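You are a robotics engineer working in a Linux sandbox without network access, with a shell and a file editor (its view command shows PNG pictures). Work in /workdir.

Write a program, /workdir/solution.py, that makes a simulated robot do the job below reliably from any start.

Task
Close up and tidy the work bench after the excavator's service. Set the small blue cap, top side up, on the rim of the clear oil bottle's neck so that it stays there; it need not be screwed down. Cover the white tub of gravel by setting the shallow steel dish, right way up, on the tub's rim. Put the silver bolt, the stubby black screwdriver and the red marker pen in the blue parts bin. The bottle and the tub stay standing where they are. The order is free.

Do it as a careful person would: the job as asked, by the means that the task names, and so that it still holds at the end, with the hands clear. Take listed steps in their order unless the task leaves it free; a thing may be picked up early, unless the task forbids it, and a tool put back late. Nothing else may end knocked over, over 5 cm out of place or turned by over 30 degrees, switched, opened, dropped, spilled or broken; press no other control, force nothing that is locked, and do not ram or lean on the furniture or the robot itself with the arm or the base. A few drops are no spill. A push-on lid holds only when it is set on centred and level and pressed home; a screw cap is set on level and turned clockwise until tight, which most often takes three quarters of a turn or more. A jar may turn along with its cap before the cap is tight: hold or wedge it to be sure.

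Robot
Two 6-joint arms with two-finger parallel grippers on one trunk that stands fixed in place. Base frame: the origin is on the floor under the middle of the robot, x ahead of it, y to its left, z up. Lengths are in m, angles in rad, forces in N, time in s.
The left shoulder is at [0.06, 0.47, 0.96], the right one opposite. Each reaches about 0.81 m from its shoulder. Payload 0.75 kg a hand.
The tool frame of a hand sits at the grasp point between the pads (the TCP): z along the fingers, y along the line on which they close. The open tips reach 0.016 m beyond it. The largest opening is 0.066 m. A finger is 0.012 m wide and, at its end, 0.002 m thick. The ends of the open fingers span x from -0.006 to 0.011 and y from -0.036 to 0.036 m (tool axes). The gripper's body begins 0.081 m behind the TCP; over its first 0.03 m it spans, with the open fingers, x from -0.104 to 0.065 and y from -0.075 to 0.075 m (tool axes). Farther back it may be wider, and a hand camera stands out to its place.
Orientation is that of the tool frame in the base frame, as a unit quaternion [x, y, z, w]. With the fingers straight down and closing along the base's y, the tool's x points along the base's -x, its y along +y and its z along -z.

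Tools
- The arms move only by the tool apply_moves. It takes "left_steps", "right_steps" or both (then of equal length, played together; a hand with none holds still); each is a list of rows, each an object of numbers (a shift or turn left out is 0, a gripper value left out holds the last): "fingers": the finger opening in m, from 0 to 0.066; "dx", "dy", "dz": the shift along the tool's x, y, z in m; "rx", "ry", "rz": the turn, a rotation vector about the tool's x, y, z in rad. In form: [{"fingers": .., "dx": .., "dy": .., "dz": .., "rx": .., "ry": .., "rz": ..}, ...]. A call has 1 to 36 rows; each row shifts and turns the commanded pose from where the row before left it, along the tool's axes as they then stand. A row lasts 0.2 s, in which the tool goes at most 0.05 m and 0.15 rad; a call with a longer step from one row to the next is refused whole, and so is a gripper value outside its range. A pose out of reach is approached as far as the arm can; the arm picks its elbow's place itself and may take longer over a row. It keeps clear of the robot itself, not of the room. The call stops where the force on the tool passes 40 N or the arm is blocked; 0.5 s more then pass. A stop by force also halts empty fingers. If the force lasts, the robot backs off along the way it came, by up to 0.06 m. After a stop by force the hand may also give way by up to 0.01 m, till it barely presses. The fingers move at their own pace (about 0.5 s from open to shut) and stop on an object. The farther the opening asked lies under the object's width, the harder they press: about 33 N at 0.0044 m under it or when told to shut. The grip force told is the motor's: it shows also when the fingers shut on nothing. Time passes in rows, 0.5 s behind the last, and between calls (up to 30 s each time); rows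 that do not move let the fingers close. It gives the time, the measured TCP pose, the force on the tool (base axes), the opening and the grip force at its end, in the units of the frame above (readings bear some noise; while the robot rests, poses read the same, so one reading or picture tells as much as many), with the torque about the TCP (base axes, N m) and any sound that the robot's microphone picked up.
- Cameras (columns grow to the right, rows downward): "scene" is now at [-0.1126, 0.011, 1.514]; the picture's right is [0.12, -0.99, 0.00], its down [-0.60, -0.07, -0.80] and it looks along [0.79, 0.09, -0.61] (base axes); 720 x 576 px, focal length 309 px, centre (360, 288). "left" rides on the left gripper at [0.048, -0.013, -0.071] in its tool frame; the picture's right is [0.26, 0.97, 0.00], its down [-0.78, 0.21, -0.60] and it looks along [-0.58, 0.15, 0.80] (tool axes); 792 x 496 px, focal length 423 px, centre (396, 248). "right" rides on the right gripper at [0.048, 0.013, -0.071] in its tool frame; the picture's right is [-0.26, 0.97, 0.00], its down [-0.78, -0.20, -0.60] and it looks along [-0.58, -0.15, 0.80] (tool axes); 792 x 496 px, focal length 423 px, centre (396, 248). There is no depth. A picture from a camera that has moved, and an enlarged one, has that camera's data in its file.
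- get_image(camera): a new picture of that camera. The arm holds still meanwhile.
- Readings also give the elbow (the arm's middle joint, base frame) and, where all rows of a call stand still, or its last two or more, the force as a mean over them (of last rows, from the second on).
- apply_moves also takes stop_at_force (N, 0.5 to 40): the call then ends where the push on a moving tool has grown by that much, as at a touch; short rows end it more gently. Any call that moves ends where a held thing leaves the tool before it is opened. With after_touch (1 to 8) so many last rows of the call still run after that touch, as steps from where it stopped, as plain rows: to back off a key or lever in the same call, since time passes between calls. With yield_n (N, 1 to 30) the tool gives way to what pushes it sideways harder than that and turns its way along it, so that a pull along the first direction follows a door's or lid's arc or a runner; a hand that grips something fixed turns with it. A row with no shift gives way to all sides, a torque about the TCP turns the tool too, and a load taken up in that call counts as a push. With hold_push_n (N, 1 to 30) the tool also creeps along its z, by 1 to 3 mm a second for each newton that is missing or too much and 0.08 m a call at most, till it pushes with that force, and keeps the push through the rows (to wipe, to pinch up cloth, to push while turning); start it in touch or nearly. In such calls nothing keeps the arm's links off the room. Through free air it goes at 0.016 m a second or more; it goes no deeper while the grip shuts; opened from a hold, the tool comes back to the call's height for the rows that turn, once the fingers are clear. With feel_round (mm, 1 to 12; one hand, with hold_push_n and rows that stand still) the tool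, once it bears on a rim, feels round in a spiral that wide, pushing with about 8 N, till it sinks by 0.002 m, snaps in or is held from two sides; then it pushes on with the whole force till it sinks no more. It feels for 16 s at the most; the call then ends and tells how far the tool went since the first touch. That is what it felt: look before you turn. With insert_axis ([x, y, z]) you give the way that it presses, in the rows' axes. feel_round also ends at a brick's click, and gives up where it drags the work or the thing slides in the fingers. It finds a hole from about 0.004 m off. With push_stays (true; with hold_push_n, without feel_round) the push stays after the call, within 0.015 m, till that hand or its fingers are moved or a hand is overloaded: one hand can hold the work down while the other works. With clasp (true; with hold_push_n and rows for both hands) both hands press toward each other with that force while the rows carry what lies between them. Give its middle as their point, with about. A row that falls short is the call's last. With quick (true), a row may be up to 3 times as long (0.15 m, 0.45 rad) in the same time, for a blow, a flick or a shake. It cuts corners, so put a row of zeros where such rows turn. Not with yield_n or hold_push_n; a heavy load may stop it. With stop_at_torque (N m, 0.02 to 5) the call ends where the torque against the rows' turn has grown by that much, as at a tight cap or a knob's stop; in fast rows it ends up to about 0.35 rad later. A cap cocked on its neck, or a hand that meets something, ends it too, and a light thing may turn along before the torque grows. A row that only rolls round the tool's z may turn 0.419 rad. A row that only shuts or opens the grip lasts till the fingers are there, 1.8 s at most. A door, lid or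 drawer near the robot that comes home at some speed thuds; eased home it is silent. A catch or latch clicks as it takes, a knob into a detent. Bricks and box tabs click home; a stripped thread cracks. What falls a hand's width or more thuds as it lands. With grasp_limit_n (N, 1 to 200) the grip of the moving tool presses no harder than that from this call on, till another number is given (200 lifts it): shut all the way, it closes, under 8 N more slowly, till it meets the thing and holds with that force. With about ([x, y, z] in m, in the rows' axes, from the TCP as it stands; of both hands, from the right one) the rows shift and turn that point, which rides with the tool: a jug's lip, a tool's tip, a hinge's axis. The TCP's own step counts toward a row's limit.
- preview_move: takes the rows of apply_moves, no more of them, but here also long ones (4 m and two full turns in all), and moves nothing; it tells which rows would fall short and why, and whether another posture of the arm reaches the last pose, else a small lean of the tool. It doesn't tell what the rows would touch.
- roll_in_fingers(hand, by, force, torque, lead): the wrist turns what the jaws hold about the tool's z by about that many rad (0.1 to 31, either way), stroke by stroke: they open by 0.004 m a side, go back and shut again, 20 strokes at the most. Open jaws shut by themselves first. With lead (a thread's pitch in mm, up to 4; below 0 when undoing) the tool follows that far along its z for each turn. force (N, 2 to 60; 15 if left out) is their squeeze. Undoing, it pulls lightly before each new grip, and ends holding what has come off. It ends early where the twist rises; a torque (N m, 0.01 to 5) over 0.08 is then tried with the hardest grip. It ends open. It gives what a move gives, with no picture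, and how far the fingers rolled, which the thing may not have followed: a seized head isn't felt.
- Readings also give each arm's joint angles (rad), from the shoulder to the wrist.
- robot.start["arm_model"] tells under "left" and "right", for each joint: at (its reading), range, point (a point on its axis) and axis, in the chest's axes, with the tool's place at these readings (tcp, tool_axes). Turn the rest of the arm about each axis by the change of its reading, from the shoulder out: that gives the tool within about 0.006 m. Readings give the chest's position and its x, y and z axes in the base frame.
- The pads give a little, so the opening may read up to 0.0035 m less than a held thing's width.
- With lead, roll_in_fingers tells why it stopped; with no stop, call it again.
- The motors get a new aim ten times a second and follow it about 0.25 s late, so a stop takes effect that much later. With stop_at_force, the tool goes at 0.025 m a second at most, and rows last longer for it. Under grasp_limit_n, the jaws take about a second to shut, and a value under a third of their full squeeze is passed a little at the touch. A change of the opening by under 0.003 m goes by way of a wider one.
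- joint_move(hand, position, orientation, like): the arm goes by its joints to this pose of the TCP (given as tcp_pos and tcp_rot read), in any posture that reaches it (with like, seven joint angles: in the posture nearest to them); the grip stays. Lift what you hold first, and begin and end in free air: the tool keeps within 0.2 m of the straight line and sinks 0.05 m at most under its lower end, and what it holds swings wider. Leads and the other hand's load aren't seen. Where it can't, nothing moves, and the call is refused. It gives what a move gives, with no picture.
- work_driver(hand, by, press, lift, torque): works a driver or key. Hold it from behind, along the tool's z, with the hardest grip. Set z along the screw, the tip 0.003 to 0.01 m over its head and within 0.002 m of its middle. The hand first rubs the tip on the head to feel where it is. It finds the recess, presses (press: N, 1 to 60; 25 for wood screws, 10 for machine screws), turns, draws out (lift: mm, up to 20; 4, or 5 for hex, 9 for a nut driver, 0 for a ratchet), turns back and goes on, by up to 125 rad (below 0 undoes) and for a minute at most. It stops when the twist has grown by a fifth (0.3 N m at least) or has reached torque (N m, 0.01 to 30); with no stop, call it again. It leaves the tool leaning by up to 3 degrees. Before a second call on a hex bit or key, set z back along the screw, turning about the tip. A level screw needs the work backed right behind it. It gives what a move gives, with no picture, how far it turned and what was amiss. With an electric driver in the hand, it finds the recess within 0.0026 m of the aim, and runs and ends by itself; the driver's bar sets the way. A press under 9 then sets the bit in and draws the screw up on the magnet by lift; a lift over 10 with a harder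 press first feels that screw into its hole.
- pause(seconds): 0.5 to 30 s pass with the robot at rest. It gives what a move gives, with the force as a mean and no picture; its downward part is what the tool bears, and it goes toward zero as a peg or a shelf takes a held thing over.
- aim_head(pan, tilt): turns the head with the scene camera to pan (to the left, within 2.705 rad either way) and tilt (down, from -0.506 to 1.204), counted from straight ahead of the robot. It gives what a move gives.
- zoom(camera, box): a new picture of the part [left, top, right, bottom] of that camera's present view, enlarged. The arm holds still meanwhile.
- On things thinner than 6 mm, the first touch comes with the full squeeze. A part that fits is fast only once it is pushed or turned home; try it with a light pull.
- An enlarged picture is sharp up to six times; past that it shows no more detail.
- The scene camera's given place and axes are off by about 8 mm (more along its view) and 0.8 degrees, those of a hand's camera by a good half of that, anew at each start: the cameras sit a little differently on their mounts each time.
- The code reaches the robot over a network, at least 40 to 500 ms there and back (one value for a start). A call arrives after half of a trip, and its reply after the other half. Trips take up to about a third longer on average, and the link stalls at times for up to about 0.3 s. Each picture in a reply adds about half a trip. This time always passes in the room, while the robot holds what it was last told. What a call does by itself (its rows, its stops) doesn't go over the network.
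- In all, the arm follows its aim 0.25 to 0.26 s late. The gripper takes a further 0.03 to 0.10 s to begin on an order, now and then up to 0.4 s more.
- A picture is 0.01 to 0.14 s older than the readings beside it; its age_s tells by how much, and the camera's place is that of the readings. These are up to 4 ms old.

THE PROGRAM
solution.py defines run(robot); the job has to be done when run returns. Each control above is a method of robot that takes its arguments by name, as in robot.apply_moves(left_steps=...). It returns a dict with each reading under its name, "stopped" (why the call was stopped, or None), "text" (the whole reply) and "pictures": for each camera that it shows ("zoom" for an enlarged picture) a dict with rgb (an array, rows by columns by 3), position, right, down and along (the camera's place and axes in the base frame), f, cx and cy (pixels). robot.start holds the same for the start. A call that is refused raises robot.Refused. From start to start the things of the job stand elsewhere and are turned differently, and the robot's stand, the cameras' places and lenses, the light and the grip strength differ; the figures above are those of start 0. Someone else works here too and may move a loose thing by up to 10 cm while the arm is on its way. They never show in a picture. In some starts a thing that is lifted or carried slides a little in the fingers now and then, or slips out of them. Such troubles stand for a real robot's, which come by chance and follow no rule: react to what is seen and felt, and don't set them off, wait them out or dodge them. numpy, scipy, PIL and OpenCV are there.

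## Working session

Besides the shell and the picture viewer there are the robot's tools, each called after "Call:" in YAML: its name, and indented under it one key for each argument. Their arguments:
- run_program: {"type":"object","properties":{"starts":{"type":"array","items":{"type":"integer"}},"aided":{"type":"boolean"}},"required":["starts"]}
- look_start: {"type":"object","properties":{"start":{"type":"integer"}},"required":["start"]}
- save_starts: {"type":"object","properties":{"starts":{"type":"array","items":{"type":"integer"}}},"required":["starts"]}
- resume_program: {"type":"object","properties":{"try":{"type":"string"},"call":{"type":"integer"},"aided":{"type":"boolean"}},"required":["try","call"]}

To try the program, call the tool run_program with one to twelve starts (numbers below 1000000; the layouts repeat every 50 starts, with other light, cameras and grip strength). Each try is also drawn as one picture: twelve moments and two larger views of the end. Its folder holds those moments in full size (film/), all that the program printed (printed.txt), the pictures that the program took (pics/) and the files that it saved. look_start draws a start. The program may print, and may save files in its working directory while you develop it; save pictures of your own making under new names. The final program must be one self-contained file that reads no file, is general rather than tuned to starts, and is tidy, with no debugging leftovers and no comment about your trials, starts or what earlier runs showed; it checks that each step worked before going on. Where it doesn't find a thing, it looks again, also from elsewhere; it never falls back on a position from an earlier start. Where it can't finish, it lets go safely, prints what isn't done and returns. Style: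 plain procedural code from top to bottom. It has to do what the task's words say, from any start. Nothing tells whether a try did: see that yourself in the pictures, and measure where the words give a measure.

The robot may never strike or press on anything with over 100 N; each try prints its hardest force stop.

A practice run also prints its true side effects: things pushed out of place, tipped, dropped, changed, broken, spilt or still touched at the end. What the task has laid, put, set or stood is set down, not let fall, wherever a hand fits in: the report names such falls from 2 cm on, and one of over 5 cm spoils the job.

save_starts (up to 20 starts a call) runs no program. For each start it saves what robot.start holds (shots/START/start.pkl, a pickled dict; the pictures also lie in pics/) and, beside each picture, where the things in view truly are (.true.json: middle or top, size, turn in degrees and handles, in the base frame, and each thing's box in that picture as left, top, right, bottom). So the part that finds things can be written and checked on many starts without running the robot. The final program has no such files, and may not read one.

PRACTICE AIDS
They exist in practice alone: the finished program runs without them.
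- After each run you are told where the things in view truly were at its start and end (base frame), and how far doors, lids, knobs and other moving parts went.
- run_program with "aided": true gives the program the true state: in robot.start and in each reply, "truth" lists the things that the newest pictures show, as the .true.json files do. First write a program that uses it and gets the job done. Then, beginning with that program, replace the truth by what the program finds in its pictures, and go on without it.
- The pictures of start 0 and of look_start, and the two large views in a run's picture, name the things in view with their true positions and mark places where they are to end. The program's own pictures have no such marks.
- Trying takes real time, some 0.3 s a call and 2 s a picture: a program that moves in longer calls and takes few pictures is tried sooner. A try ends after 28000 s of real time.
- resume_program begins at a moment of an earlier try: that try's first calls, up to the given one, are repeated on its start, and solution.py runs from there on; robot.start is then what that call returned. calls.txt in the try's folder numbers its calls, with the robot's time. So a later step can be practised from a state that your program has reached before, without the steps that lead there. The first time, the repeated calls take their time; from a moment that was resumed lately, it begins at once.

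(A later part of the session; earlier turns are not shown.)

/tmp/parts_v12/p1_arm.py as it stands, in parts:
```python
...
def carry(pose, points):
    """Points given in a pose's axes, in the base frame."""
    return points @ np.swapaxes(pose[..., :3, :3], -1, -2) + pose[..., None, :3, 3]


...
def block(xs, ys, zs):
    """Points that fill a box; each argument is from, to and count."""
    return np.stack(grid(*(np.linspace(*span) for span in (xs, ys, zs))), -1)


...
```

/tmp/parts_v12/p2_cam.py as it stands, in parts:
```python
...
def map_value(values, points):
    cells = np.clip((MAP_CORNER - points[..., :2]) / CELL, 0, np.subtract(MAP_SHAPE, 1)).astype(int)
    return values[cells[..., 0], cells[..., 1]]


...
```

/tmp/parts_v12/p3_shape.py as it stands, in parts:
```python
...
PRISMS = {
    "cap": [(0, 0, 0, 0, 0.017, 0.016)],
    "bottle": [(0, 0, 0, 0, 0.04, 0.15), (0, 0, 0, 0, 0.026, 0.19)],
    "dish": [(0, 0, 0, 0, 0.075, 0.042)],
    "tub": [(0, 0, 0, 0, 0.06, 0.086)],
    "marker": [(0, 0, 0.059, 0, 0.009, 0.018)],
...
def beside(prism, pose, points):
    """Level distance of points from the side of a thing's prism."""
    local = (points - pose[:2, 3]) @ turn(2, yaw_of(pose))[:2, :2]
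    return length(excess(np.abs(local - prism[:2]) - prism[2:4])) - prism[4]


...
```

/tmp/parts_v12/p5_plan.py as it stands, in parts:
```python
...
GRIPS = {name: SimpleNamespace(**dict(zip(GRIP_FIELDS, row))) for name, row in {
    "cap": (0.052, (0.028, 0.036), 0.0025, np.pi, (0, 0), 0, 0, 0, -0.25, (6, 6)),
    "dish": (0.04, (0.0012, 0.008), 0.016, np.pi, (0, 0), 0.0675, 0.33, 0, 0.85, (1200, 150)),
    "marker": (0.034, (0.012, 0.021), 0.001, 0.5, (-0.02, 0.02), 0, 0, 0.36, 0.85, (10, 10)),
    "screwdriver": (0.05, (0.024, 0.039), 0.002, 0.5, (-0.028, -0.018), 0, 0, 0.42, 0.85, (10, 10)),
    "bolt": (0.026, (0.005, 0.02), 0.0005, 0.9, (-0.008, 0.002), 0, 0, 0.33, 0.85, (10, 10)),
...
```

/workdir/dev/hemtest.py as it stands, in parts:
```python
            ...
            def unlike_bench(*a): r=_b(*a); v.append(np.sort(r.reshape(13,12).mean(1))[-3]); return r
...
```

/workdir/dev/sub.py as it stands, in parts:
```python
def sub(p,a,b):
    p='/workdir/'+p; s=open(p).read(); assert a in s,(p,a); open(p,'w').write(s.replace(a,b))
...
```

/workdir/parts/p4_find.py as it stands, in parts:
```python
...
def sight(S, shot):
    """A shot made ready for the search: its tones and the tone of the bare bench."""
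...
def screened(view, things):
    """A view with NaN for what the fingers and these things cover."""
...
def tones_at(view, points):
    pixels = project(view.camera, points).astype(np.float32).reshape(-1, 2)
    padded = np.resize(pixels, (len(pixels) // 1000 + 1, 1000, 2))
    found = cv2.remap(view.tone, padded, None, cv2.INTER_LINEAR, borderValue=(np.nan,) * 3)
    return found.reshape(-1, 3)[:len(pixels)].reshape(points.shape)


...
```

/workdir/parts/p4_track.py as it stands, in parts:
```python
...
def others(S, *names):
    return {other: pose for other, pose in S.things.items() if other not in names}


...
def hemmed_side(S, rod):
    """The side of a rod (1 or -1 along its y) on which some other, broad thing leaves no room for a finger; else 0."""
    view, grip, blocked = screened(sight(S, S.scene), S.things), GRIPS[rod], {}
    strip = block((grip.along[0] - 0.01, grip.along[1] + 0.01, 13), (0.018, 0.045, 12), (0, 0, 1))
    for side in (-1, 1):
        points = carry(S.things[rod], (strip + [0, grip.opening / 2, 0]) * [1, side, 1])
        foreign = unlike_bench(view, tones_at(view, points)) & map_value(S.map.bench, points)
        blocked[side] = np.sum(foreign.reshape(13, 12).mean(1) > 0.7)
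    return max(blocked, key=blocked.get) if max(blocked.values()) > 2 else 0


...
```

```bash
cd /workdir && cat parts/p0_head.py parts/p1_arm.py parts/p3_shape.py
```

```text
"""Close up and tidy the work bench: cap on the bottle, dish on the tub, small parts in the bin."""
import itertools
from types import SimpleNamespace

import cv2
import numpy as np
from scipy.ndimage import gaussian_filter1d
from scipy.optimize import least_squares, minimize
from scipy.spatial.transform import Rotation

HANDS = ("left", "right")
BENCH_Z = 0.9
UP = np.array([0.0, 0.0, 1.0])


class Trouble(Exception):
    """A step that did not work and has to be tried anew."""


# ---------------------------------------------------------------- geometry

def turn(axis, angle):
    """Rotation matrices about the x, y or z axis (0, 1 or 2)."""
    c, s = np.cos(angle), np.sin(angle)
    i, j = (axis + 1) % 3, (axis + 2) % 3
    m = np.zeros(np.shape(c) + (3, 3))
    m[..., axis, axis] = 1
    m[..., i, i], m[..., i, j], m[..., j, i], m[..., j, j] = c, -s, s, c
    return m


def rotation(vector):
    return Rotation.from_rotvec(vector).as_matrix()


def rotation_vector(matrix):
    return Rotation.from_matrix(matrix).as_rotvec()


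def frame(position, axes):
    """Poses as 4 x 4 matrices."""
    position, axes = np.asarray(position, float), np.asarray(axes, float)
    pose = np.zeros(np.broadcast_shapes(position.shape[:-1], axes.shape[:-2]) + (4, 4))
    pose[..., :3, :3], pose[..., :3, 3], pose[..., 3, 3] = axes, position, 1
    return pose


def shifted(pose, offset):
    return frame(pose[..., :3, 3] + offset, pose[..., :3, :3])


def carry(pose, points):
    """Points given in a pose's axes, in the base frame."""
    return points @ np.swapaxes(pose[..., :3, :3], -1, -2) + pose[..., None, :3, 3]


def length(vectors):
    return np.linalg.norm(vectors, axis=-1)


def unit(vectors):
    return vectors / np.maximum(length(vectors), 1e-9)[..., None]


def excess(value):
    return np.maximum(value, 0)


def heading(angle):
    return np.stack([np.cos(angle), np.sin(angle), np.zeros(np.shape(angle))], -1)


def grid(*values):
    """All combinations of the values, one flat array for each argument."""
    return [a.ravel() for a in np.meshgrid(*values, indexing="ij")]


def block(xs, ys, zs):
    """Points that fill a box; each argument is from, to and count."""
    return np.stack(grid(*(np.linspace(*span) for span in (xs, ys, zs))), -1)


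# ---------------------------------------------------------------- the arms

SHOULDER = {"left": np.array([0.06, 0.47, 0.96]), "right": np.array([0.06, -0.47, 0.96])}
UPPER_ARM, FOREARM, WRIST = np.array([0.06, 0.0, 0.3]), 0.3, 0.2
JOINT_LOW = np.array([-1.5, -1.2, 0.5, -1.9, 0.25, -2.95])
JOINT_HIGH = np.array([1.5, 1.12, 2.5, 1.9, 2.15, 2.95])
# With the elbow straighter than this, the joints' friction alone can read as enough force for a stop.
STRETCHED = 1.0
OPEN, EMPTY, STILL = 0.066, 0.0012, {"dx": 0.0}


def link_frames(hand, q):
    """Poses of upper arm, forearm, wrist housing and tool."""
    q = np.asarray(q)
    upper = turn(2, q[..., 0]) @ turn(1, q[..., 1])
    elbow = SHOULDER[hand] + upper @ UPPER_ARM
    fore = upper @ turn(1, q[..., 2] - np.pi / 2)
    wrist = elbow + fore[..., 0] * FOREARM
    housing = fore @ turn(0, q[..., 3])
    tool = housing @ turn(1, q[..., 4]) @ turn(0, q[..., 5]) @ turn(1, np.pi / 2)
    return (frame(SHOULDER[hand], upper), frame(elbow, fore), frame(wrist, housing),
            frame(wrist + tool[..., 2] * WRIST, tool))


def tool_at(hand, q):
    return link_frames(hand, q)[3]


def solve_joints(hand, pose):
    """Joint angles for tool poses, elbow up."""
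    axes = pose[..., :3, :3]
    wrist = pose[..., :3, 3] - axes[..., 2] * WRIST - SHOULDER[hand]
    upper, bend = length(UPPER_ARM), np.arctan2(UPPER_ARM[0], UPPER_ARM[2])
    cosine = (length(wrist) ** 2 - upper ** 2 - FOREARM ** 2) / (2 * upper * FOREARM)
    elbow = np.arccos(np.clip(cosine, -1, 1))
    rise = (np.arctan2(wrist[..., 2], length(wrist[..., :2]))
            + np.arctan2(FOREARM * np.sin(elbow), upper + FOREARM * np.cos(elbow)))
    waist = np.arctan2(wrist[..., 1], wrist[..., 0])
    fore = turn(2, waist) @ turn(1, elbow - rise)
    m = np.swapaxes(fore, -1, -2) @ axes @ turn(1, -np.pi / 2)
    return np.stack([waist, np.pi / 2 - bend - rise, elbow + bend,
                     np.arctan2(m[..., 1, 0], -m[..., 2, 0]),
                     np.arccos(np.clip(m[..., 0, 0], -1, 1)),
                     np.arctan2(m[..., 0, 1], m[..., 0, 2])], -1)


def joints_for(hand, pose):
    """Joint angles for tool poses; NaN where the arm does not get there."""
    q = solve_joints(hand, pose)
    return np.where(((q > JOINT_LOW) & (q < JOINT_HIGH)).all(-1)[..., None], q, np.nan)


def bearing(hand, point):
    """Direction of a point as seen from the shoulder."""
    away = np.asarray(point)[..., :2] - SHOULDER[hand][:2]
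    return np.arctan2(away[..., 1], away[..., 0])


def pointing(direction, lean, roll):
    """Tool axes: fingers down, leaning out toward a direction, rolled about themselves."""
    return turn(2, direction) @ turn(1, np.pi - lean) @ turn(2, roll)


def arm_errors(hand, calibration):
    """How an arm's foot is displaced, and how far its joints lie from their readings."""
    numbers = calibration[ARM_PART[hand]]
    tilt = rotation(numbers[15:18])
    return frame(SHOULDER[hand] + numbers[12:15] - tilt @ SHOULDER[hand], tilt), numbers[:6]


def tool_for_reading(hand, reading, calibration):
    foot, offsets = arm_errors(hand, calibration)
    return foot @ tool_at(hand, reading + offsets)


def reading_for(S, hand, q):
    foot, offsets = arm_errors(hand, S.calibration)
    return solve_joints(hand, np.linalg.inv(foot) @ tool_at(hand, q)) - offsets


def read_joints(S, hand):
    axes = Rotation.from_quat(S.reply[hand + "_tcp_rot"]).as_matrix()
    return solve_joints(hand, frame(S.reply[hand + "_tcp_pos"], axes))


def true_tool(S, hand):
    return tool_for_reading(hand, read_joints(S, hand), S.calibration)


def true_joints(S, hand):
    """The posture in which a faultless arm would hold its tool as this one does."""
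    return solve_joints(hand, true_tool(S, hand))


def finger_gap(S, hand):
    return S.reply[hand + "_finger_gap"]


def trailing(hand, q):
    """Reading minus aim of each joint after a move up and after a move down its scale."""
    reach = [(pose[:3, 3] - SHOULDER[hand]) @ heading(q[0]) for pose in link_frames(hand, q)]
    shoulder = max(np.dot(reach, [0, 0.047, 0.052, 0.026]), 0.009)
    return (-np.array([0.003, 0.002, 0.010, 0.003, 0.003, 0.003]),
            np.array([0.003, shoulder, 0.008, 0.003, 0.007, 0.003]))


def tool_rows(hand, aims, pace):
    """Rows of apply_moves that take the tool through these joint angles."""
    aims = np.array(aims)
    poses = tool_at(hand, aims)
    steps = np.linalg.inv(poses[:-1]) @ poses[1:]
    effort = np.maximum(length(steps[:, :3, 3]) / 0.044, length(rotation_vector(steps[:, :3, :3])) / 0.13)
    effort = np.r_[0, np.cumsum(effort / pace + 1e-6)]
    marks = np.linspace(0, effort[-1], int(effort[-1]) + 2)
    poses = tool_at(hand, np.stack([np.interp(marks, effort, joint) for joint in aims.T], -1))
    steps = np.linalg.inv(poses[:-1]) @ poses[1:]
    rows = np.c_[steps[:, :3, 3], rotation_vector(steps[:, :3, :3])]
    return [dict(zip(("dx", "dy", "dz", "rx", "ry", "rz"), map(float, row))) for row in rows]


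def play(S, hand, rows):
    """Play some rows; gives the reason if they were stopped."""
    for first in range(0, len(rows), 36):
        try:
            S.reply = S.robot.apply_moves(**{hand + "_steps": rows[first:first + 36]})
        except S.robot.Refused as refusal:
            raise Trouble(f"a move of the {hand} arm was refused: {refusal}") from refusal
        if S.reply["stopped"]:
            S.lag[hand] = np.mean(trailing(hand, read_joints(S, hand)), 0)
            break
    return S.reply["stopped"]


def send(S, hand, rows):
    """Move an arm; tells whether it went all the way. Only a stretched arm may be stopped without a fault."""
    stopped = play(S, hand, rows)
    if stopped and ("force" not in stopped or read_joints(S, hand)[2] > STRETCHED):
        raise Trouble(f"the {hand} arm was {stopped}")
    return not stopped


def follow(S, hand, q, pace):
    """Move to true joint angles, aiming ahead by what each joint will trail."""
    here, q = read_joints(S, hand), reading_for(S, hand, q)
    lag = np.where(np.abs(q - here) < 0.002, S.lag[hand], np.where(q > here, *trailing(hand, q)))
    shares = np.linspace(0, 1, int(np.abs(q - here).max() / 0.05) + 2)[1:, None]
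    aims = np.r_[[here - S.lag[hand]], here + shares * (q - here) - lag]
    if send(S, hand, tool_rows(hand, aims, pace) + [STILL]):
        here = read_joints(S, hand)
        S.lag[hand] = np.clip(here - aims[-1], *trailing(hand, here))


def nudge(S, hand, change):
    """Change the joints' aims a little, as they stand."""
    aim = read_joints(S, hand) - S.lag[hand]
    if send(S, hand, tool_rows(hand, [aim, aim + change], 0.1) + [STILL]):
        S.lag[hand] = read_joints(S, hand) - aim - change


def miss(S, hand, q):
    """Distance of the fingertips and the gripper's body from where these joints put them."""
    points = np.array([[0, 0, 0.01], [0.03, 0, 0], [0, 0.03, -0.03]])
    return length(carry(true_tool(S, hand), points) - carry(tool_at(hand, q), points)).max()


def raised(q, angle):
    """Postures with the shoulder lifted."""
    return q - np.multiply.outer(angle, [0, 1, 0, 0, 0, 0])


def at_height(hand, q, height):
    """Postures whose shoulder is turned till the tool stands at a height."""
    for _ in range(3):
        tool = tool_at(hand, q)[..., :3, 3]
        q = raised(q, (height - tool[..., 2]) / length(tool[..., :2] - SHOULDER[hand][:2]))
    return q


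def move_to(S, hand, q, pace, tolerance=0.02):
    """Go to a posture and make sure that the arm has got there."""
    for allowed in (0.004, tolerance, tolerance + 0.008, tolerance + 0.008):
        if miss(S, hand, q) > allowed:
            follow(S, hand, q, pace)
    if miss(S, hand, q) > tolerance + 0.008:
        raise Trouble(f"something holds the {hand} arm up")


def take_aim(S, hand, target, point, tolerance):
    """Turn the light wrist till lowering the shoulder alone will bring a point of the tool to its place."""
    def error(q):
        lowered = tool_at(hand, at_height(hand, q, target[2, 3]))
        return (carry(lowered, point[None]) - carry(target, point[None]))[..., 0, :2]

    for _ in range(5):
        q = true_joints(S, hand)
        if length(error(q)) < tolerance:
            break
        slopes = (error(q + 0.001 * np.eye(6)[3:5]) - error(q)) / 0.001
        q[3:5] -= np.linalg.solve(slopes @ slopes.T + 0.03 ** 2 * np.eye(2), slopes @ error(q))
        follow(S, hand, q, pace=0.5)


def lower(S, hand, height, press):
    """Lower the tool by the shoulder alone, to a height or till it bears on something; gives how far it stays above."""
    # A shoulder that last moved up does not follow till its aim has come through the slack of its friction.
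    if S.lag[hand][1] > 0.025:
        nudge(S, hand, -raised(np.zeros(6), S.lag[hand][1] - 0.018))
    tool = true_tool(S, hand)[:3, 3]
    slack = excess(S.lag[hand][1] + 0.005) * length((tool - SHOULDER[hand])[:2])
    above, lost = tool[2] - height, -slack
    while above > 0.0007 and lost < press:
        q, step = true_joints(S, hand), np.clip(0.5 * above, 0.002, 0.006)
        nudge(S, hand, at_height(hand, q, height + above - step) - q)
        before, above = above, true_tool(S, hand)[2, 3] - height
        lost = max(lost + step - (before - above), -slack if height + above > tool[2] - 0.003 else 0)
    return above


def descend(S, hand, target, height, point):
    """Line up over a pose of the tool, and come down toward it by the shoulder alone."""
    move_to(S, hand, at_height(hand, solve_joints(hand, target), true_tool(S, hand)[2, 3]), 0.4, 0.01)
    take_aim(S, hand, target, point, 0.002)
    move_to(S, hand, at_height(hand, true_joints(S, hand), target[2, 3] + height), 0.4, 0.012)


def hover(S, hand, target, point):
    """Come to rest just above a pose of the tool, on the way down to it."""
    descend(S, hand, target, 0.02, point)
    lower(S, hand, target[2, 3] + 0.008, 0.012)
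    take_aim(S, hand, target, point, 0.0012)


def lifted(hand, q, height):
    """A posture with the tool higher: straight up, or by the shoulder where that would stretch the arm."""
    pose = shifted(tool_at(hand, q), height * UP)
    straight = joints_for(hand, pose)
    return straight if straight[2] > STRETCHED else at_height(hand, q, pose[2, 3])


def lift(S, hand, height):
    move_to(S, hand, lifted(hand, true_joints(S, hand), height), 0.4, 0.015)


def set_fingers(S, hand, opening):
    """Open or shut the fingers; a stop halts them, and then the order is given again."""
    for _ in range(6):
        if abs(finger_gap(S, hand) - opening) < 0.002 or not play(S, hand, [{"fingers": float(opening)}, STILL, STILL]):
            return
    raise Trouble(f"the {hand} fingers do not move")


# ---------------------------------------------------------------- the things and their shapes
# A thing's pose has its origin under its middle, z up and x along its length.

GOALS = {"marker": "bin", "screwdriver": "bin", "bolt": "bin", "dish": "tub", "cap": "bottle"}
RODS = ("marker", "screwdriver", "bolt")
AXIS_HEIGHT = {"marker": 0.009, "screwdriver": 0.0165, "bolt": 0.0065}
# Turned shapes as rings: place along the axis and radius.
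RINGS = {
    "cap": [(0, 0.017), (0.016, 0.017)],
    "bottle": [(0, 0.034), (0.125, 0.034), (0.165, 0.018), (0.188, 0.015)],
    "neck": [(-0.017, 0.017), (0, 0.015)],
    "dish": [(0, 0.06), (0.02, 0.067), (0.042, 0.075)],
    "tub": [(0, 0.05), (0.085, 0.058)],
    "marker": [(x, 0.009) for x in np.linspace(-0.0675, 0.0675, 8)],
    "screwdriver": [(-0.0475, 0.012), (-0.035, 0.0165), (-0.015, 0.0165), (0.005, 0.013),
                    (0.025, 0.003), (0.0475, 0.003)],
    "bolt": [(-0.029, 0.009), (-0.022, 0.009), (-0.005, 0.005), (0.012, 0.005), (0.029, 0.005)]}
BIN_HALF, BIN_INSIDE, BIN_HEIGHT, BIN_LIP = np.array([0.1175, 0.075]), np.array([0.106, 0.069]), 0.125, 0.068
# How high a thing's foot rests in each goal, and by how much the dish and the cap sink past their rims.
SEAT_Z = {"bench": BENCH_Z, "bin": BENCH_Z + 0.004, "tub": BENCH_Z + 0.075, "bottle": BENCH_Z + 0.179}
SINK = 0.009
# What the arms keep clear of, as prisms: x, y, half length, half width, rounding and height.
PRISMS = {
    "cap": [(0, 0, 0, 0, 0.017, 0.016)],
    "bottle": [(0, 0, 0, 0, 0.04, 0.15), (0, 0, 0, 0, 0.026, 0.19)],
    "dish": [(0, 0, 0, 0, 0.075, 0.042)],
    "tub": [(0, 0, 0, 0, 0.06, 0.086)],
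    "marker": [(0, 0, 0.059, 0, 0.009, 0.018)],
    "screwdriver": [(-0.021, 0, 0.01, 0, 0.0165, 0.033), (0.025, 0, 0.02, 0, 0.003, 0.02)],
    "bolt": [(0, 0, 0.021, 0, 0.008, 0.016)],
    "bin": [(0, 0.073, 0.1175, 0.002, 0, BIN_HEIGHT), (0, -0.073, 0.1175, 0.002, 0, BIN_HEIGHT),
            (-0.112, 0, 0.0055, 0.075, 0, BIN_HEIGHT), (0.113, 0, 0.0045, 0.075, 0, BIN_LIP)]}


def standing(x, y, yaw=0.0, z=BENCH_Z):
    x, y, yaw, z = np.broadcast_arrays(x, y, yaw, z)
    return frame(np.stack([x, y, z], -1), turn(2, yaw))


def yaw_of(pose):
    return np.arctan2(pose[1, 0], pose[0, 0])


def ring(name, count, place, radius, squareness=0.0, rise=0.0):
    """Points on a circle round a thing's axis."""
    angles = np.linspace(0, 2 * np.pi, count, endpoint=False)
    points = heading(angles) * radius * (1 + squareness * np.sin(2 * angles[:, None]) ** 2) + [0, 0, place]
    return points[:, [2, 0, 1]] + [0, 0, AXIS_HEIGHT[name] + rise] if name in RODS else points


def surface_points(name):
    if name == "bin":
        return np.stack(grid(BIN_HALF[0] * np.array([-1, 1]), BIN_HALF[1] * np.array([-1, 1]), [0, BIN_HEIGHT]), -1)
    return np.concatenate([ring(name, 8 if name in RODS else 24, *size) for size in RINGS[name]])


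def beside(prism, pose, points):
    """Level distance of points from the side of a thing's prism."""
    local = (points - pose[:2, 3]) @ turn(2, yaw_of(pose))[:2, :2]
    return length(excess(np.abs(local - prism[:2]) - prism[2:4])) - prism[4]


def random_tries(low, high, count):
    return np.random.default_rng(0).uniform(low, high, (count, len(low)))


def batched(cost, tries):
    """The costs of many tries, a few at a time to spare memory; infinite for those that are impossible."""
    costs = [cost(batch) for batch in np.array_split(tries, len(tries) // 400 + 1) if len(batch)]
    return np.nan_to_num(np.concatenate([[], *costs]), nan=np.inf, posinf=np.inf)


def search(cost, tries, low, high, chains=64, rounds=5, stride=0.12):
    """The cheapest numbers in a box: the best of some tries, bettered by ever finer random steps."""
    random, span, brood = np.random.default_rng(0), np.subtract(high, low), 6
    if len(tries) == 0:
        return np.array(low, float), np.inf
    costs = batched(cost, tries)
    while chains > 1:
        best = np.argsort(costs)[:chains]
        tries, costs = tries[best], costs[best]
        for _ in range(rounds):
            shape = (len(tries), brood, len(span))
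            steps = random.normal(size=shape) * (random.random(shape) < 0.6) * random.uniform(0.1, 1, shape[:2] + (1,))
            fresh = np.clip(tries[:, None] + steps * stride * span, low, high)
            fresh_costs = batched(cost, fresh.reshape(-1, len(span))).reshape(shape[:2])
            pick = np.arange(len(tries)), fresh_costs.argmin(1)
            better = fresh_costs[pick] < costs
            tries[better], costs[better] = fresh[pick][better], fresh_costs[pick][better]
        chains, brood, stride = chains // 2, 2 * brood, 0.65 * stride
    return tries[costs.argmin()], costs.min()
```

```bash
cd /workdir && cat parts/p4_find.py; cat dev/lib.py dev/dbg.py dev/trace.py dev/build.sh
```

```text
# ---------------------------------------------------------------- finding things in pictures

# A paint tells how the tones change toward the inside of an outline, and whether the other way counts too.
PAINTS = {"blue": (0, 1, 0, 0), "hole": (0, -1, 0, 0), "red": (0, -0.5, -0.5, 0), "amber": (0, -2, 0, 0),
          "dark": (-1, -2, 0, 0), "bright": (1, 0, 0, 0), "pale": (0.7, -3, 0, 0),
          "line": (1, 0, 0, 1), "inner": (1, 0, 0, 1), "outer": (1, 0, 0, 1)}


def turned(name, paint, *rings):
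    """A convex part of a thing, spanned by rings round its axis."""
    points = np.concatenate([ring(name, 48, *size) for size in rings])
    return SimpleNamespace(paint=paint, solid=len(rings) > 1, points=points)


def slab(paint, *levels):
    """A convex part of a thing, spanned by rectangles: height, x from and to, y from and to."""
    points = np.array([(x, y, level[0]) for level in levels for x in level[1:3] for y in level[3:]])
    return SimpleNamespace(paint=paint, solid=len(levels) > 1, points=points)


PARTS = {
    "cap": [turned("cap", "blue", (0, 0.0167), (0.0155, 0.0167), (0.016, 0.0161)),
            turned("cap", "line", (0.0151, 0.0162))],
    "bottle": [turned("bottle", "amber", (0, 0.0287), (0.004, 0.0337), (0.1304, 0.0337), (0.1643, 0.0155)),
               turned("bottle", "blue", (0.1706, 0.0169), (0.1721, 0.0169)), turned("bottle", "hole", (0.172, 0.0136))],
    "neck": [turned("neck", "blue", (-0.0174, 0.0169), (-0.0159, 0.0169)), turned("neck", "hole", (-0.016, 0.0136))],
    "dish": [turned("dish", "line", (0.0413, 0.0749)), turned("dish", "inner", (0.012, 0.0639)),
             turned("dish", "outer", (0, 0.05), (0.004, 0.058), (0.012, 0.0648), (0.0413, 0.0749))],
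    "tub": [turned("tub", "pale", (0, 0.0501), (0.0856, 0.0579)), turned("tub", "line", (0.0856, 0.0577))],
    "marker": [turned("marker", "bright", (-0.0586, 0.0084), (0.0193, 0.0084)),
               turned("marker", "red", (0.0217, 0.0091), (0.0675, 0.0085)),
               turned("marker", "red", (-0.0664, 0.0083), (-0.0586, 0.0084))],
    "screwdriver": [turned("screwdriver", "dark", (-0.0482, 0.004), (-0.0435, 0.015, 0.07), (-0.0394, 0.0172, 0.07),
                           (-0.019, 0.0165, 0.07), (-0.005, 0.012, 0.1)),
                    turned("screwdriver", "dark", (-0.007, 0.012, 0.1), (0.001, 0.0133, 0.1), (0.003, 0.011)),
                    turned("screwdriver", "bright", (0.004, 0.002), (0.033, 0.002)),
                    turned("screwdriver", "dark", (0.033, 0.0028), (0.043, 0.0027), (0.048, 0.001))],
    "bolt": [turned("bolt", "bright", (-0.024, 0.0042, 0, 0.0014), (0.0261, 0.0035)),
             slab("bright", (0.0169, -0.029, -0.0228, -0.005, 0.005)),
             turned("bolt", None, (-0.029, 0.009, 0, 0.002), (-0.0228, 0.009, 0, 0.002))],
    "bin": [slab("blue", (0, -0.112, 0.114, -0.071, 0.071), (0.0655, -0.112, 0.118, -0.071, 0.071)),
            slab("blue", (0, -0.112, -0.11, -0.071, 0.071), (0.124, -0.114, -0.112, -0.074, 0.074)),
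            slab("blue", (0, -0.112, 0.114, 0.062, 0.071), (0.124, -0.114, 0.117, 0.066, 0.074)),
            slab("blue", (0, -0.112, 0.114, -0.071, -0.062), (0.124, -0.114, 0.117, -0.074, -0.066))]}
# The step of the search for each thing, and the score from which it counts as seen.
STEP = {"cap": 0.004, "bottle": 0.005, "neck": 0.004, "dish": 0.005, "tub": 0.005, "marker": 0.006,
        "screwdriver": 0.006, "bolt": 0.004, "bin": 0.012}
SEEN_FROM = {"cap": 0.6, "bottle": 0.55, "neck": 0.7, "dish": 0.5, "tub": 0.55, "marker": 0.7,
             "screwdriver": 0.6, "bolt": 0.56, "bin": 0.66}
CLEAR_EDGE, CHANCE_SCORE = 0.06, 0.35


def size_of(name):
    return np.ptp(surface_points(name), axis=0)


def outline(name, eye, count):
    """Some points, outward normals and paints along the outlines that a thing shows to an eye, in its own axes."""
    gaze, spacing = unit(-eye), np.pi * size_of(name)[:2].mean() / count
    across = unit(np.cross(gaze, [0.6, 0.8, 0] if abs(gaze[2]) > 0.5 else UP))
    shown = []
    for part in PARTS[name]:
        rays = part.points - eye
        flat = rays @ np.c_[across, np.cross(gaze, across)] * length(eye) / np.maximum(rays @ gaze, 0.005)[:, None]
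        order = cv2.convexHull(flat.astype(np.float32), returnPoints=False)[:, 0]
        order = np.r_[order, order[0]]
        way = np.r_[0, np.cumsum(length(np.diff(flat[order], axis=0)))]
        marks = np.arange(min(spacing, way[-1]) / 2, way[-1], spacing)
        sides = unit(np.cross(rays[order[1:]], rays[order[:-1]]))
        points = np.stack([np.interp(marks, way, values) for values in part.points[order].T], -1)
        shown.append(SimpleNamespace(paint=part.paint, solid=part.solid, sides=sides, distance=length(rays.mean(0)),
                                     points=points, normals=sides[np.searchsorted(way, marks) - 1]))
    samples = []
    for a in (part for part in shown if part.paint):
        # A vessel's inner lines show only through its opening, its first part, and the outer ones only beside it.
        beyond = ((a.points - eye) @ shown[0].sides.T).max(1)
        keep = {"inner": beyond < 0, "outer": beyond > 0.002}.get(a.paint, np.ones(len(beyond), bool))
        for b in shown:
            if a is not b and a.solid and b.solid and (b.distance < a.distance or b.paint == a.paint):
                keep &= ((a.points - eye) @ b.sides.T).max(1) > -0.0003
        samples.append((a.points[keep], a.normals[keep], np.repeat(a.paint, keep.sum())))
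    return [np.concatenate(values) for values in zip(*samples)]


def sight(S, shot):
    """A shot made ready for the search: its tones and the tone of the bare bench."""
    view = SimpleNamespace(hand=shot.hand, camera=true_camera(S, shot), tone=tones(blur(shot.rgb, 0.6)), seen=shot.seen)
    bench = tones_at(screened(view, {}), cell_points(S.map, 8 * np.argwhere(S.map.bare[::8, ::8])[:, ::-1]))
    bench = bench[np.isfinite(bench[:, 0])]
    view.bench = np.median(bench, 0) if len(bench) > 20 else np.full(3, np.nan)
    return view


def screened(view, things):
    """A view with NaN for what the fingers and these things cover."""
    seen = view.seen.copy()
    for name, pose in things.items():
        for part in PARTS[name]:
            seen &= ~outline_mask(view.camera, carry(pose, part.points), seen.shape, 2)
    return SimpleNamespace(**{**vars(view), "seen": seen, "tone": np.where(seen[..., None], view.tone, np.nan)})


def tones_at(view, points):
    pixels = project(view.camera, points).astype(np.float32).reshape(-1, 2)
    padded = np.resize(pixels, (len(pixels) // 1000 + 1, 1000, 2))
    found = cv2.remap(view.tone, padded, None, cv2.INTER_LINEAR, borderValue=(np.nan,) * 3)
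    return found.reshape(-1, 3)[:len(pixels)].reshape(points.shape)


def eye_of(view, poses):
    return carry(np.linalg.inv(poses), view.camera.pose[None, :3, 3])[..., 0, :]


def edge_maps(tone, paint, spread=2):
    """For each of twelve directions, how clear an edge of a paint faces that way within some pixels."""
    down, right = (np.nan_to_num(-2.5 * slope) for slope in np.gradient(blur(tone @ np.float32(paint[:3]), 0.6)))
    size = np.hypot(down, right) + 1e-6
    clearness = size / (0.5 * size + 0.5 * cv2.dilate(size, np.ones((4 * spread + 1,) * 2)) + CLEAR_EDGE)
    maps = np.full((12, tone.shape[0] + 2, tone.shape[1] + 2), np.nan, np.float16)
    for layer, (x, y, _) in zip(maps, np.float32(heading(np.arange(12) * np.pi / 6))):
        facing = (x * right + y * down) / size
        facing = np.square(np.square(facing if paint[3] else excess(facing)))
        widened = cv2.dilate(clearness * facing, np.ones((2 * spread - 1,) * 2))
        layer[1:-1, 1:-1] = np.where(np.isnan(tone[..., 0]), np.nan, blur(widened, 0.5 * spread))
    return maps


def likely_places(view, name, places, count):
    """The places at which something of a thing's main colour stands out most from what is round it."""
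    levels = places[:, None] + np.array([[0.5], [0.8]]) * size_of(name)[2] * UP
    around = levels[:, :1] + 0.9 * size_of(name)[1] * heading(np.arange(12) * np.pi / 6)
    paint = np.float32(PAINTS[PARTS[name][0].paint][:3])
    inside, outside = tones_at(view, levels) @ paint, tones_at(view, around) @ paint
    stands_out = np.median(np.nan_to_num(np.fmax(*inside.T)[:, None] - outside, nan=0.1), 1)
    return places[np.argsort(-stands_out)[:count]]


def rough_poses(view, name, places, count):
    """The few poses, with the thing lying at one of some places, that agree best with a picture."""
    step, size = STEP[name], size_of(name)
    places = places[np.isfinite(tones_at(view, places[:, None] + np.array([[0], [size[2]]]) * UP)).any((1, 2))]
    if len(places) == 0:
        return []
    yaws = np.arange(0, 2 * np.pi, 3 * step / size[0]) if name in RODS + ("bin",) else np.zeros(1)
    if len(yaws) > 1:
        places = likely_places(view, name, places, 60000 // len(yaws))
    poses = standing(*places[:, :2].T[..., None], yaws, places[:, 2:]).reshape(-1, 4, 4)
    poses = poses @ standing(-PARTS[name][0].points[:, 0].mean(), 0, 0, 0)
    eyes, scores = eye_of(view, poses), np.zeros(len(poses))
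    scale = min(1, 3.5 * np.median(length(eyes)) / (step * view.camera.f))
    tone = cv2.resize(view.tone, None, fx=scale, fy=scale, interpolation=cv2.INTER_AREA)
    kinds = sorted({PAINTS[part.paint] for part in PARTS[name] if part.paint})
    maps = np.array([edge_maps(tone, kind) for kind in kinds])
    groups = np.round(3 * unit(eyes)) @ [1, 8, 64]
    for group in np.unique(groups):
        alike = groups == group
        points, normals, paints = outline(name, eyes[alike].mean(0), 36)
        on, off = (scale * project(view.camera, carry(poses[alike], p)) for p in (points, points + 0.001 * normals))
        facing = np.round(np.arctan2(*np.moveaxis(off - on, -1, 0)[::-1]) * 6 / np.pi).astype(int) % 12
        columns, rows = np.moveaxis(np.clip(on + 1 + scale / 2, 0, np.array(maps.shape[:1:-1]) - 1).astype(int), -1, 0)
        edges = maps[[kinds.index(PAINTS[paint]) for paint in paints], facing, rows, columns]
        scores[alike] = np.nan_to_num(np.float32(edges), nan=0.2).mean(1)
    best, marks = [], carry(poses, np.array([[0, 0, 0], [size[0] / 4, 0, 0]]))
    while len(best) < count and scores.max() > 0:
        best.append(poses[scores.argmax()])
        scores[length(marks - marks[scores.argmax()]).max(1) < 2.5 * step] = 0
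    return best


def moved(pose, twists):
    """A pose shifted and turned in its own axes."""
    return pose @ frame(twists[..., :3], rotation(twists[..., 3:]))


def edge_profiles(view, name, pose, reach):
    """The outline of a thing, and how clear an edge of the right kind is at each distance from it."""
    eye = eye_of(view, pose)
    points, normals, paints = outline(name, eye, 100)
    paints = np.float32([PAINTS[paint] for paint in paints])
    width = max(STEP[name] / 7, 0.9 * length(eye) / view.camera.f)
    offsets = np.arange(-int(3 * reach / width), int(3 * reach / width) + 1) * width / 3
    values = (tones_at(view, carry(pose, points + offsets[:, None, None] * normals)) * paints[:, :3]).sum(-1)
    change = -gaussian_filter1d(values, 3, axis=0, order=1, truncate=2.5) * 3 * np.sqrt(2 * np.pi)
    strength = excess(change) + paints[:, 3] * excess(-change)
    return points, normals, offsets, strength / (0.5 * strength + 0.5 * np.fmax.reduce(strength) + CLEAR_EDGE)


def fit_pose(view, name, pose, freedom):
    """The pose near a guess whose outline lies best on a picture's edges, with its score and the share in sight.

    The rows of freedom are the largest shifts and turns tried, in the thing's axes."""
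    reach = np.abs(freedom[:, :3]).max() + 2 * STEP[name]
    for span in (1.0, 0.4):
        points, normals, offsets, profiles = edge_profiles(view, name, pose, reach)
        effects = freedom @ np.c_[normals, np.cross(points, normals)].T
        filled, seen = np.nan_to_num(profiles), np.isfinite(profiles[len(offsets) // 2])

        def cost(numbers):
            place = np.clip((numbers @ effects - offsets[0]) / (offsets[1] - offsets[0]), 0, len(offsets) - 1.001)
            below, samples = place.astype(int), np.arange(len(points))
            values = filled[below, samples] * (1 - place % 1) + filled[below + 1, samples] * (place % 1)
            return 0.004 * (numbers ** 2).sum(1) - values @ seen / max(seen.sum(), 10)

        high = np.full(len(freedom), span)
        numbers = search(cost, np.r_[random_tries(-high, high, 600), [0 * high]], -high, high, 8, 3)[0]
        best = minimize(lambda tried: cost(tried[None])[0], numbers, method="SLSQP",
                        options={"eps": 0.002, "ftol": 1e-6})
        pose, total = moved(pose, best.x @ freedom), best.fun
    around = tones_at(view, carry(pose, points + (0.001 + 2 * STEP[name]) * normals)[seen])
    return SimpleNamespace(pose=pose, score=-total, share=seen.mean(), merit=seen.mean() * (-total - CHANCE_SCORE),
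                           on_bench=bench_share(view, around))


def unlike_bench(view, tone):
    """Which tones are not the bench's, in light or shade."""
    return (np.abs(tone - view.bench) > [0.65, 0.16, 0.08]).any(-1)


def bench_share(view, tone):
    return 1 - unlike_bench(view, tone).sum() / max(np.isfinite(tone[:, 0]).sum(), 1)


def bench_freedom(name):
    """How a thing that lies on the bench may be off a rough pose; the screwdriver may tip forward."""
    step = 1.5 * STEP[name]
    freedom = np.diag([step, step, 0, 0, 0.12, 2 * step / size_of(name)[0]])
    freedom[4, [0, 2]] = -0.002, -0.002
    return freedom[[0, 1] + [5] * (name in RODS + ("bin",)) + [4] * (name == "screwdriver")]


def turn_bin_round(view, pose, former):
    """The bin's pose with its x toward the end whose wall has the label and the gap, which are not blue."""
    ends = sorted([pose, pose @ standing(0, 0, np.pi, 0)], key=lambda end: -end[:3, 0] @ former[:3, 0])
    wall = block((0.114, 0.114, 1), (-0.055, 0.055, 12), (0.03, 0.115, 12))
    blues = np.array([tones_at(view, carry(end, wall))[:, 1] for end in ends])
    paler = np.sum(blues[:, np.isfinite(blues).all(0)] < 0.17 + np.nan_to_num(view.bench[1], nan=0.17), 1)
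    return ends[int(paler[1] > paler[0] + 3)]


import sys,pickle,glob,json,os,re
sys.path.insert(0,'/workdir/dev')
from mont import mont
src=''.join(open(f).read() for f in sorted(glob.glob('/workdir/parts/p*.py')))
exec(compile(src,'parts','exec'),globals())
np.set_printoptions(suppress=True,linewidth=200,precision=4)
def load(run):
    L=pickle.load(open(glob.glob(f'/workdir/runs/{run}'+('' if run.endswith('/') else '*/')+'log.pkl')[0],'rb'))
    out=[];last=None
    for name,kw,e in L:
        if 'left_tcp_pos' in e: last=e
        out.append((name,kw,e,last))
    return out
def rgb(p): return p['rgb'] if p['rgb'].ndim==3 else cv2.imdecode(p['rgb'],1)
class Replay:
    def __init__(s,entries): s.e=list(entries)
    start=None
    def _next(s,**kw):
        e=s.e.pop(0)[2]
        return dict(e,pictures={c:dict(p,rgb=rgb(p)) for c,p in e['pictures'].items()})
    zoom=get_image=_next
def start_of(L):
    e=L[0][2]
    if e['pictures'].get('left') is None: e['pictures']=load('007')[0][2]['pictures']
    for p in e['pictures'].values(): p['rgb']=rgb(p)
    return e
def shot_at(S,L,k):
    S.robot=Replay([L[k]]); S.robot.start=start_of(L); S.reply=L[k][3]
    return hand_shot(S,L[k][1]['camera'])
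def scene_at(S,L,k):
    S.robot=Replay(L[k:k+8]); return scene_shot(S)
def bgr(a): return np.ascontiguousarray(np.clip(a,0,255).astype('u1')[...,::-1])
TN={'lid':'cap','bottle of hydraulic oil':'bottle','steel parts dish':'dish','tub of model gravel':'tub','marker pen':'marker','parts bin':'bin','stubby screwdriver':'screwdriver','bolt':'bolt'}
def truth_things(ts):
    return {TN[t['name']]:standing(*t['centre'][:2],np.radians(t['yaw']-(90 if t['name']=='parts bin' else 0)),t['foot_top_z'][0]) for t in ts if t['name'] in TN}
def layout(n):
    ts=[]
    for f in glob.glob(f'/workdir/shots/{n}/pics/*.true.json'): ts+=json.load(open(f))['things']
    return truth_things(ts)
def plot_layout(things,extra=None,sc=600):
    im=np.full((int(.65*sc),int(1.3*sc),3),255,'u1')
    px=lambda p:np.int32(np.c_[(0.68-p[:,1])*sc,(0.88-p[:,0])*sc])
    for h in HANDS:
        for r in (0.5,0.587,0.7): cv2.polylines(im,[px(heading(np.linspace(-1.6,1.6,60))*r+SHOULDER[h])],False,(220,220,220))
    for n,T in things.items():
        X,Y=np.meshgrid(np.arange(im.shape[1]),np.arange(im.shape[0]))
        P=np.stack([0.88-Y/sc,0.68-X/sc,0*X+T[2,3]+0.001],-1)
        im[np.min([beside(pr,T,P[...,:2]) for pr in PRISMS[n]],0)<=0.0005]=dict(bin=(200,0,0),marker=(0,0,255),screwdriver=(0,0,0),bolt=(0,150,0),cap=(255,100,0),dish=(150,150,150),tub=(200,220,200),bottle=(0,160,255))[n]
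        if n=='bin': cv2.polylines(im,[px(carry(T,np.array([[.113,-.07,0],[.113,.07,0]])))],False,(255,200,100),5)
    return im
def dataset(run):
    """S with scene, and list of (k, tag, shot, truth things)"""
    d=glob.glob(f'/workdir/runs/{run}'+('' if run.endswith('/') else '*/')+'log.pkl')[0][:-8]; L=load(run)
    S=SimpleNamespace(calibration=pickle.load(open(d+('/cal2.pkl' if run=='007' else '/cal.pkl'),'rb')),ties=[],fingertips=[],things={})
    k0=[i for i,e in enumerate(L) if e[0]=='zoom'][0]
    S.scene=scene_at(S,L,k0); out=[]; T={}
    for k,e in enumerate(L):
        T.update(truth_things(e[2].get('truth') or []))
        if k==k0+7: out.append((k,'scene',S.scene,dict(T)))
        if e[0]=='get_image': out.append((k,e[1].get('tag') or 'cal',shot_at(S,L,k),dict(T)))
    return S,out
RUNS=['009_start%d/'%n for n in range(4,16)]
def crop(S,shot,pts,size=200,pad=1.3):
    px=project(true_camera(S,shot),pts); c=(px.min(0)+px.max(0))/2; r=max(np.ptp(px,axis=0).max()*pad/2,20); s=size/2/r
    M=np.array([[s,0,size/2-c[0]*s],[0,s,size/2-c[1]*s]])
    return cv2.warpAffine(bgr(shot.rgb),M,(size,size),flags=cv2.INTER_CUBIC),M
def overlay(S,shot,name,pose,size=300,pad=1.4,pts=None,view=None):
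    pts=carry(pose,surface_points(name) if pts is None else pts)
    im,M=crop(S,shot,pts,size,pad); cam=true_camera(S,shot); view=view or sight(S,shot)
    points,normals,offsets,prof=edge_profiles(view,name,pose,2*STEP[name])
    px=project(cam,carry(pose,points))@M[:,:2].T+M[:,2]
    for p,v in zip(px,prof[len(offsets)//2]):
        cv2.circle(im,tuple(np.int32(np.clip(p,-1e4,1e4)*8)),9,(255,0,255) if np.isnan(v) else (0,int(255*min(1,2*v)),int(255*min(1,2-2*v))),-1,cv2.LINE_AA,3)
    return im
def yaw_of(T): return np.arctan2(T[1,0],T[0,0])
def perr(name,P,T):
    a=(yaw_of(P)-yaw_of(T)+np.pi)%(2*np.pi)-np.pi if name in RODS+('bin',) else 0
    return np.r_[1000*(P-T)[:2,3],np.degrees(a)]
import pickle, time
class Logged:
    def __init__(s,robot):
        s._r=robot; s.start=robot.start; s.Refused=robot.Refused; s.log=[('start',{},s.pack(robot.start))]; s.truth={}; s.n=0; s.pic=2
        for t in robot.start.get('truth') or []: s.truth[t['name']]=t
    def __getattr__(s,name):
        def f(**kw):
            r=getattr(s._r,name)(**kw); s.n+=1
            for t in r.get('truth') or []: s.truth[t['name']]=dict(t,call=s.n)
            s.log.append((name,kw,s.pack(r)))
            if r.get('stopped') or 'out of reach' in r['text']: print('   !! call',s.n,r.get('stopped'),[l for l in r['text'].split('\n') if 'reach' in l])
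            return r
        return f
    def pack(s,r):
        e={k:v for k,v in r.items() if k!='pictures'}
        e['pictures']={c:dict(p,rgb=cv2.imencode('.jpg',p['rgb'],[cv2.IMWRITE_JPEG_QUALITY,97,cv2.IMWRITE_JPEG_SAMPLING_FACTOR,cv2.IMWRITE_JPEG_SAMPLING_FACTOR_444])[1]) for c,p in r.get('pictures',{}).items()}
        return e
    def save(s): pickle.dump(s.log,open('log.pkl','wb'))
np.set_printoptions(suppress=True,linewidth=200,precision=4)
TN={'lid':'cap','bottle of hydraulic oil':'bottle','steel parts dish':'dish','tub of model gravel':'tub','marker pen':'marker','parts bin':'bin','stubby screwdriver':'screwdriver','bolt':'bolt'}
import sys as _sys
_G=SimpleNamespace(robot=None,S=None)
def _t(name):
    t=_G.robot.truth.get([k for k,v in TN.items() if v==name][0]) if name in TN.values() else None
    return t
def _tr(name):
    t=_t(name)
    return '' if not t else 'T[%s %.3f %.3f %.3f yaw %d tilt %d @%d]'%(name,*t['centre'],t['yaw'],t['tilt'],t.get('call',0))
def _err(name,pose):
    t=_t(name)
    if not t: return 'at %s'%pose[:3,3].round(3)
    c=carry(pose,np.array([[0,0,AXIS_HEIGHT.get(name) or size_of(name)[2]/2]]))[0]
    a=(np.degrees(np.arctan2(pose[1,0],pose[0,0]))-t['yaw']+(90 if name=='bin' else 0)+180)%360-180 if name in RODS+('bin',) else 0
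    return 'err %s yaw %.0f tilt %.0f/%d'%(((c-t['centre'])*1000).round(1),a,np.degrees(np.arccos(np.clip(pose[2,2],-1,1))),t['tilt'])
_out=open('trace.txt','w'); _print=print
def print(*a,**k):
    _print(*a,file=_out,flush=True)
    if not str(a[0]).startswith((' ','PLAN')): _print(*a)
def _p(*a): print('  %4d'%_G.robot.n,*a)
def _wrap(fn,after=None,before=None):
    f=globals()[fn]
    def g(*a,**k):
        if before: before(*a,**k)
        r=f(*a,**k)
        if after: after(r,*a,**k)
        return r
    globals()[fn]=g
def _caller():
    f=_sys._getframe(2); names=[]
    while f and len(names)<3:
        if f.f_code.co_name not in('g','<lambda>','look','_caller','<listcomp>'): names.append(f.f_code.co_name)
        f=f.f_back
    return '<'.join(names[:2])
def _tag(r,S,hand):
    _G.robot.log[-1][1]['tag']=_caller(); _G.robot.log[-1][1]['state']=pickle.dumps(dict(things=S.things,calibration=S.calibration,load=S.load))
def _tag2(r,S,name):
    _G.robot.log[-1][1]['tag']='glance '+name; _G.robot.log[-1][1]['seen']=cv2.imencode('.png',r.seen.astype('u1'))[1]
_wrap('glance',_tag2)
def _held(r,S,plan):
    _p('held',plan.name,_err(plan.name,true_tool(S,plan.hand)@np.linalg.inv(plan.hold)),'gap',finger_gap(S,plan.hand))
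_wrap('check_load',lambda r,S,plan:plan.name in RODS and _held(r,S,plan))
def _keep(S,*a,**k):
    _G.S=S; _G.robot.states[_G.robot.n]=pickle.dumps({k:v for k,v in vars(S).items() if k not in('robot','map','scene','ties','fingertips','reply')})
_wrap('hand_shot',_tag)
_wrap('expect',lambda r,S,view,name,*a:(view.hand or view.seen.shape[1]<1000 or not r.there or r.score<SEEN_FROM[name]) and _p('expect',name,view.hand,'sc %.2f sh %.2f'%(r.score,r.share),'there' if r.there else 'GONE' if r.gone else 'hidden',_err(name,r.pose)))
_f0=find
def find(S,views,name,places,good,*a):
    fits=[]
    def g2(fit): fits.append(fit); return good(fit)
    r=_f0(S,views,name,places,g2,*a); fits.sort(key=lambda f:-f.merit)
    _p('find',name,len(views),views[0].hand if views else '',_err(name,S.things[name]) if r else 'NOT FOUND '+_tr(name),' | '.join('%.2f/%.2f/%.1f%s'%(f.score,f.share,f.on_bench,'*'*int(good(f))) for f in fits[:3]))
    return r
_wrap('find_on_rim',lambda r,S,view,name:_p('on rim',name,_err(name,S.things[name]) if name in S.things else 'NOT FOUND',is_done(S,name),_tr(name),_tr(GOALS[name])))
_fp=fit_pose
def fit_pose(view,name,pose,freedom):
    r=_fp(view,name,pose,freedom); _G.fit=r
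    if name=='neck': _p('neck sc %.2f sh %.2f'%(r.score,r.share),((r.pose-pose)[:3,3]*1000).round(1))
    return r
_wrap('see_load',lambda r,S,view,plan:_p('load',plan.name,r[1],'sc %.2f sh %.2f'%(_G.fit.score,_G.fit.share),_err(plan.name,r[0]),'gap',finger_gap(S,plan.hand),(np.linalg.inv(plan.hold)[:3,3]*1000).round(1)))
_wrap('lower',lambda r,S,hand,h,*a:_p('lower left %.1f'%(r*1000),_tr(_G.name),_tr(GOALS[_G.name]) if S.load.size else ''))
def _aim(r,S,hand,target,point,*a):
    e=(carry(tool_at(hand,at_height(hand,true_joints(S,hand),target[2,3])),point[None])-carry(target,point[None]))[0,:2]
    _p('aim',(e*1000).round(1),'above %.1f'%(1000*(true_tool(S,hand)-target)[2,3]))
_wrap('take_aim',_aim)
def _plan(r,S,name):
    _G.name=name; print('PLAN',_G.robot.n,name,r.hand,r.goal,'%.1f'%r.cost,r.numbers.round(2),_tr(name))
_wrap('choose_transfer',_plan)
_wrap('plan_placing',lambda r,S,plan:plan.goal in('bin','bench') and _p('placing',plan.numbers[5:11].round(3),'fall %.0f'%(1000*fall_height(plan.name,plan.goal,plan.target))))
_wrap('let_go',lambda r,S,plan:_p('let go',_tr(plan.name),_tr(GOALS.get(plan.name))))
_wrap('check_grip',None,lambda S,plan:GRIPS[plan.name].width[0]<finger_gap(S,plan.hand)<GRIPS[plan.name].width[1] or _p('gap',finger_gap(S,plan.hand),_tr(plan.name)))
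_wrap('move_to',lambda r,S,hand,q,*a:miss(S,hand,q)>0.012 and _p('miss %.0f'%(1000*miss(S,hand,q))))
_wrap('survey',lambda r,S,*a:(_keep(S),_p('survey',[n for n in GOALS if is_done(S,n)],'missing',[n for n in TN.values() if n not in S.things],'cpu %.0f'%time.process_time(),'MB',__import__('resource').getrusage(0).ru_maxrss//1024,'t',S.reply['time'])))
_run=run
def run(robot):
    _G.robot=Logged(robot); _G.robot.states={}
    try: _run(_G.robot)
    finally:
        _G.robot.save(); pickle.dump(_G.robot.states,open('states.pkl','wb'))
        if _G.S: pickle.dump(_G.S.calibration,open('cal.pkl','wb'))
_wrap('plan_slide',lambda r,S,shift:_p('SLIDE plan',r.hand,'%.1f'%r.cost,r.shift.round(3)))
_wrap('make_room',lambda r,S,name,cost:_p('ROOM',name,'%.1f'%cost,r,_tr('bin')))
#!/bin/bash
# usage: build.sh [dev files appended]
cd /workdir; cat parts/p*.py "$@" > solution.py; python3 -m py_compile solution.py && wc -l solution.py
```

```bash
cd /workdir && python3 - <<'E'
exec(open('/workdir/dev/sub.py').read())
sub('parts/p4_track.py','''    view, grip, blocked = screened(sight(S, S.scene), S.things), GRIPS[rod], {}
    strip = block((grip.along[0] - 0.01, grip.along[1] + 0.01, 13), (0.018, 0.045, 12), (0, 0, 1))
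    for side in (-1, 1):
        points = carry(S.things[rod], (strip + [0, grip.opening / 2, 0]) * [1, side, 1])
        foreign = unlike_bench(view, tones_at(view, points)) & map_value(S.map.bench, points)
''','''    view, grip, blocked = screened(sight(S, S.scene), S.things), GRIPS[rod], {}
    strip = block((grip.along[0] - 0.01, grip.along[1] + 0.01, 13), (0.018, 0.045, 12), (0, 0, 1))
    for side in (-1, 1):
        points = carry(S.things[rod], (strip + [0, grip.opening / 2, 0]) * [1, side, 1])
        foreign = unlike_bench(view, tones_at(view, points)) & map_value(S.map.bench, points)
        for name, pose in others(S, rod).items():
            foreign &= np.min([beside(prism, pose, points[:, :2]) for prism in PRISMS[name]], 0) > 0.03
''')
E
(python3 dev/hemtest.py 0 > /tmp/h0.txt 2>&1 & python3 dev/hemtest.py 1 > /tmp/h1.txt 2>&1; wait); cat /tmp/h0.txt /tmp/h1.txt; nproc
```

```text
038_start143/ 115 marker 1 [0. 1.] [0.596 0.476]
038_start143/ 414 marker 1 [0. 1.] [0.607 0.474]
038_start143/ 519 marker 1 [0. 1.] [0.617 0.474]
2
```

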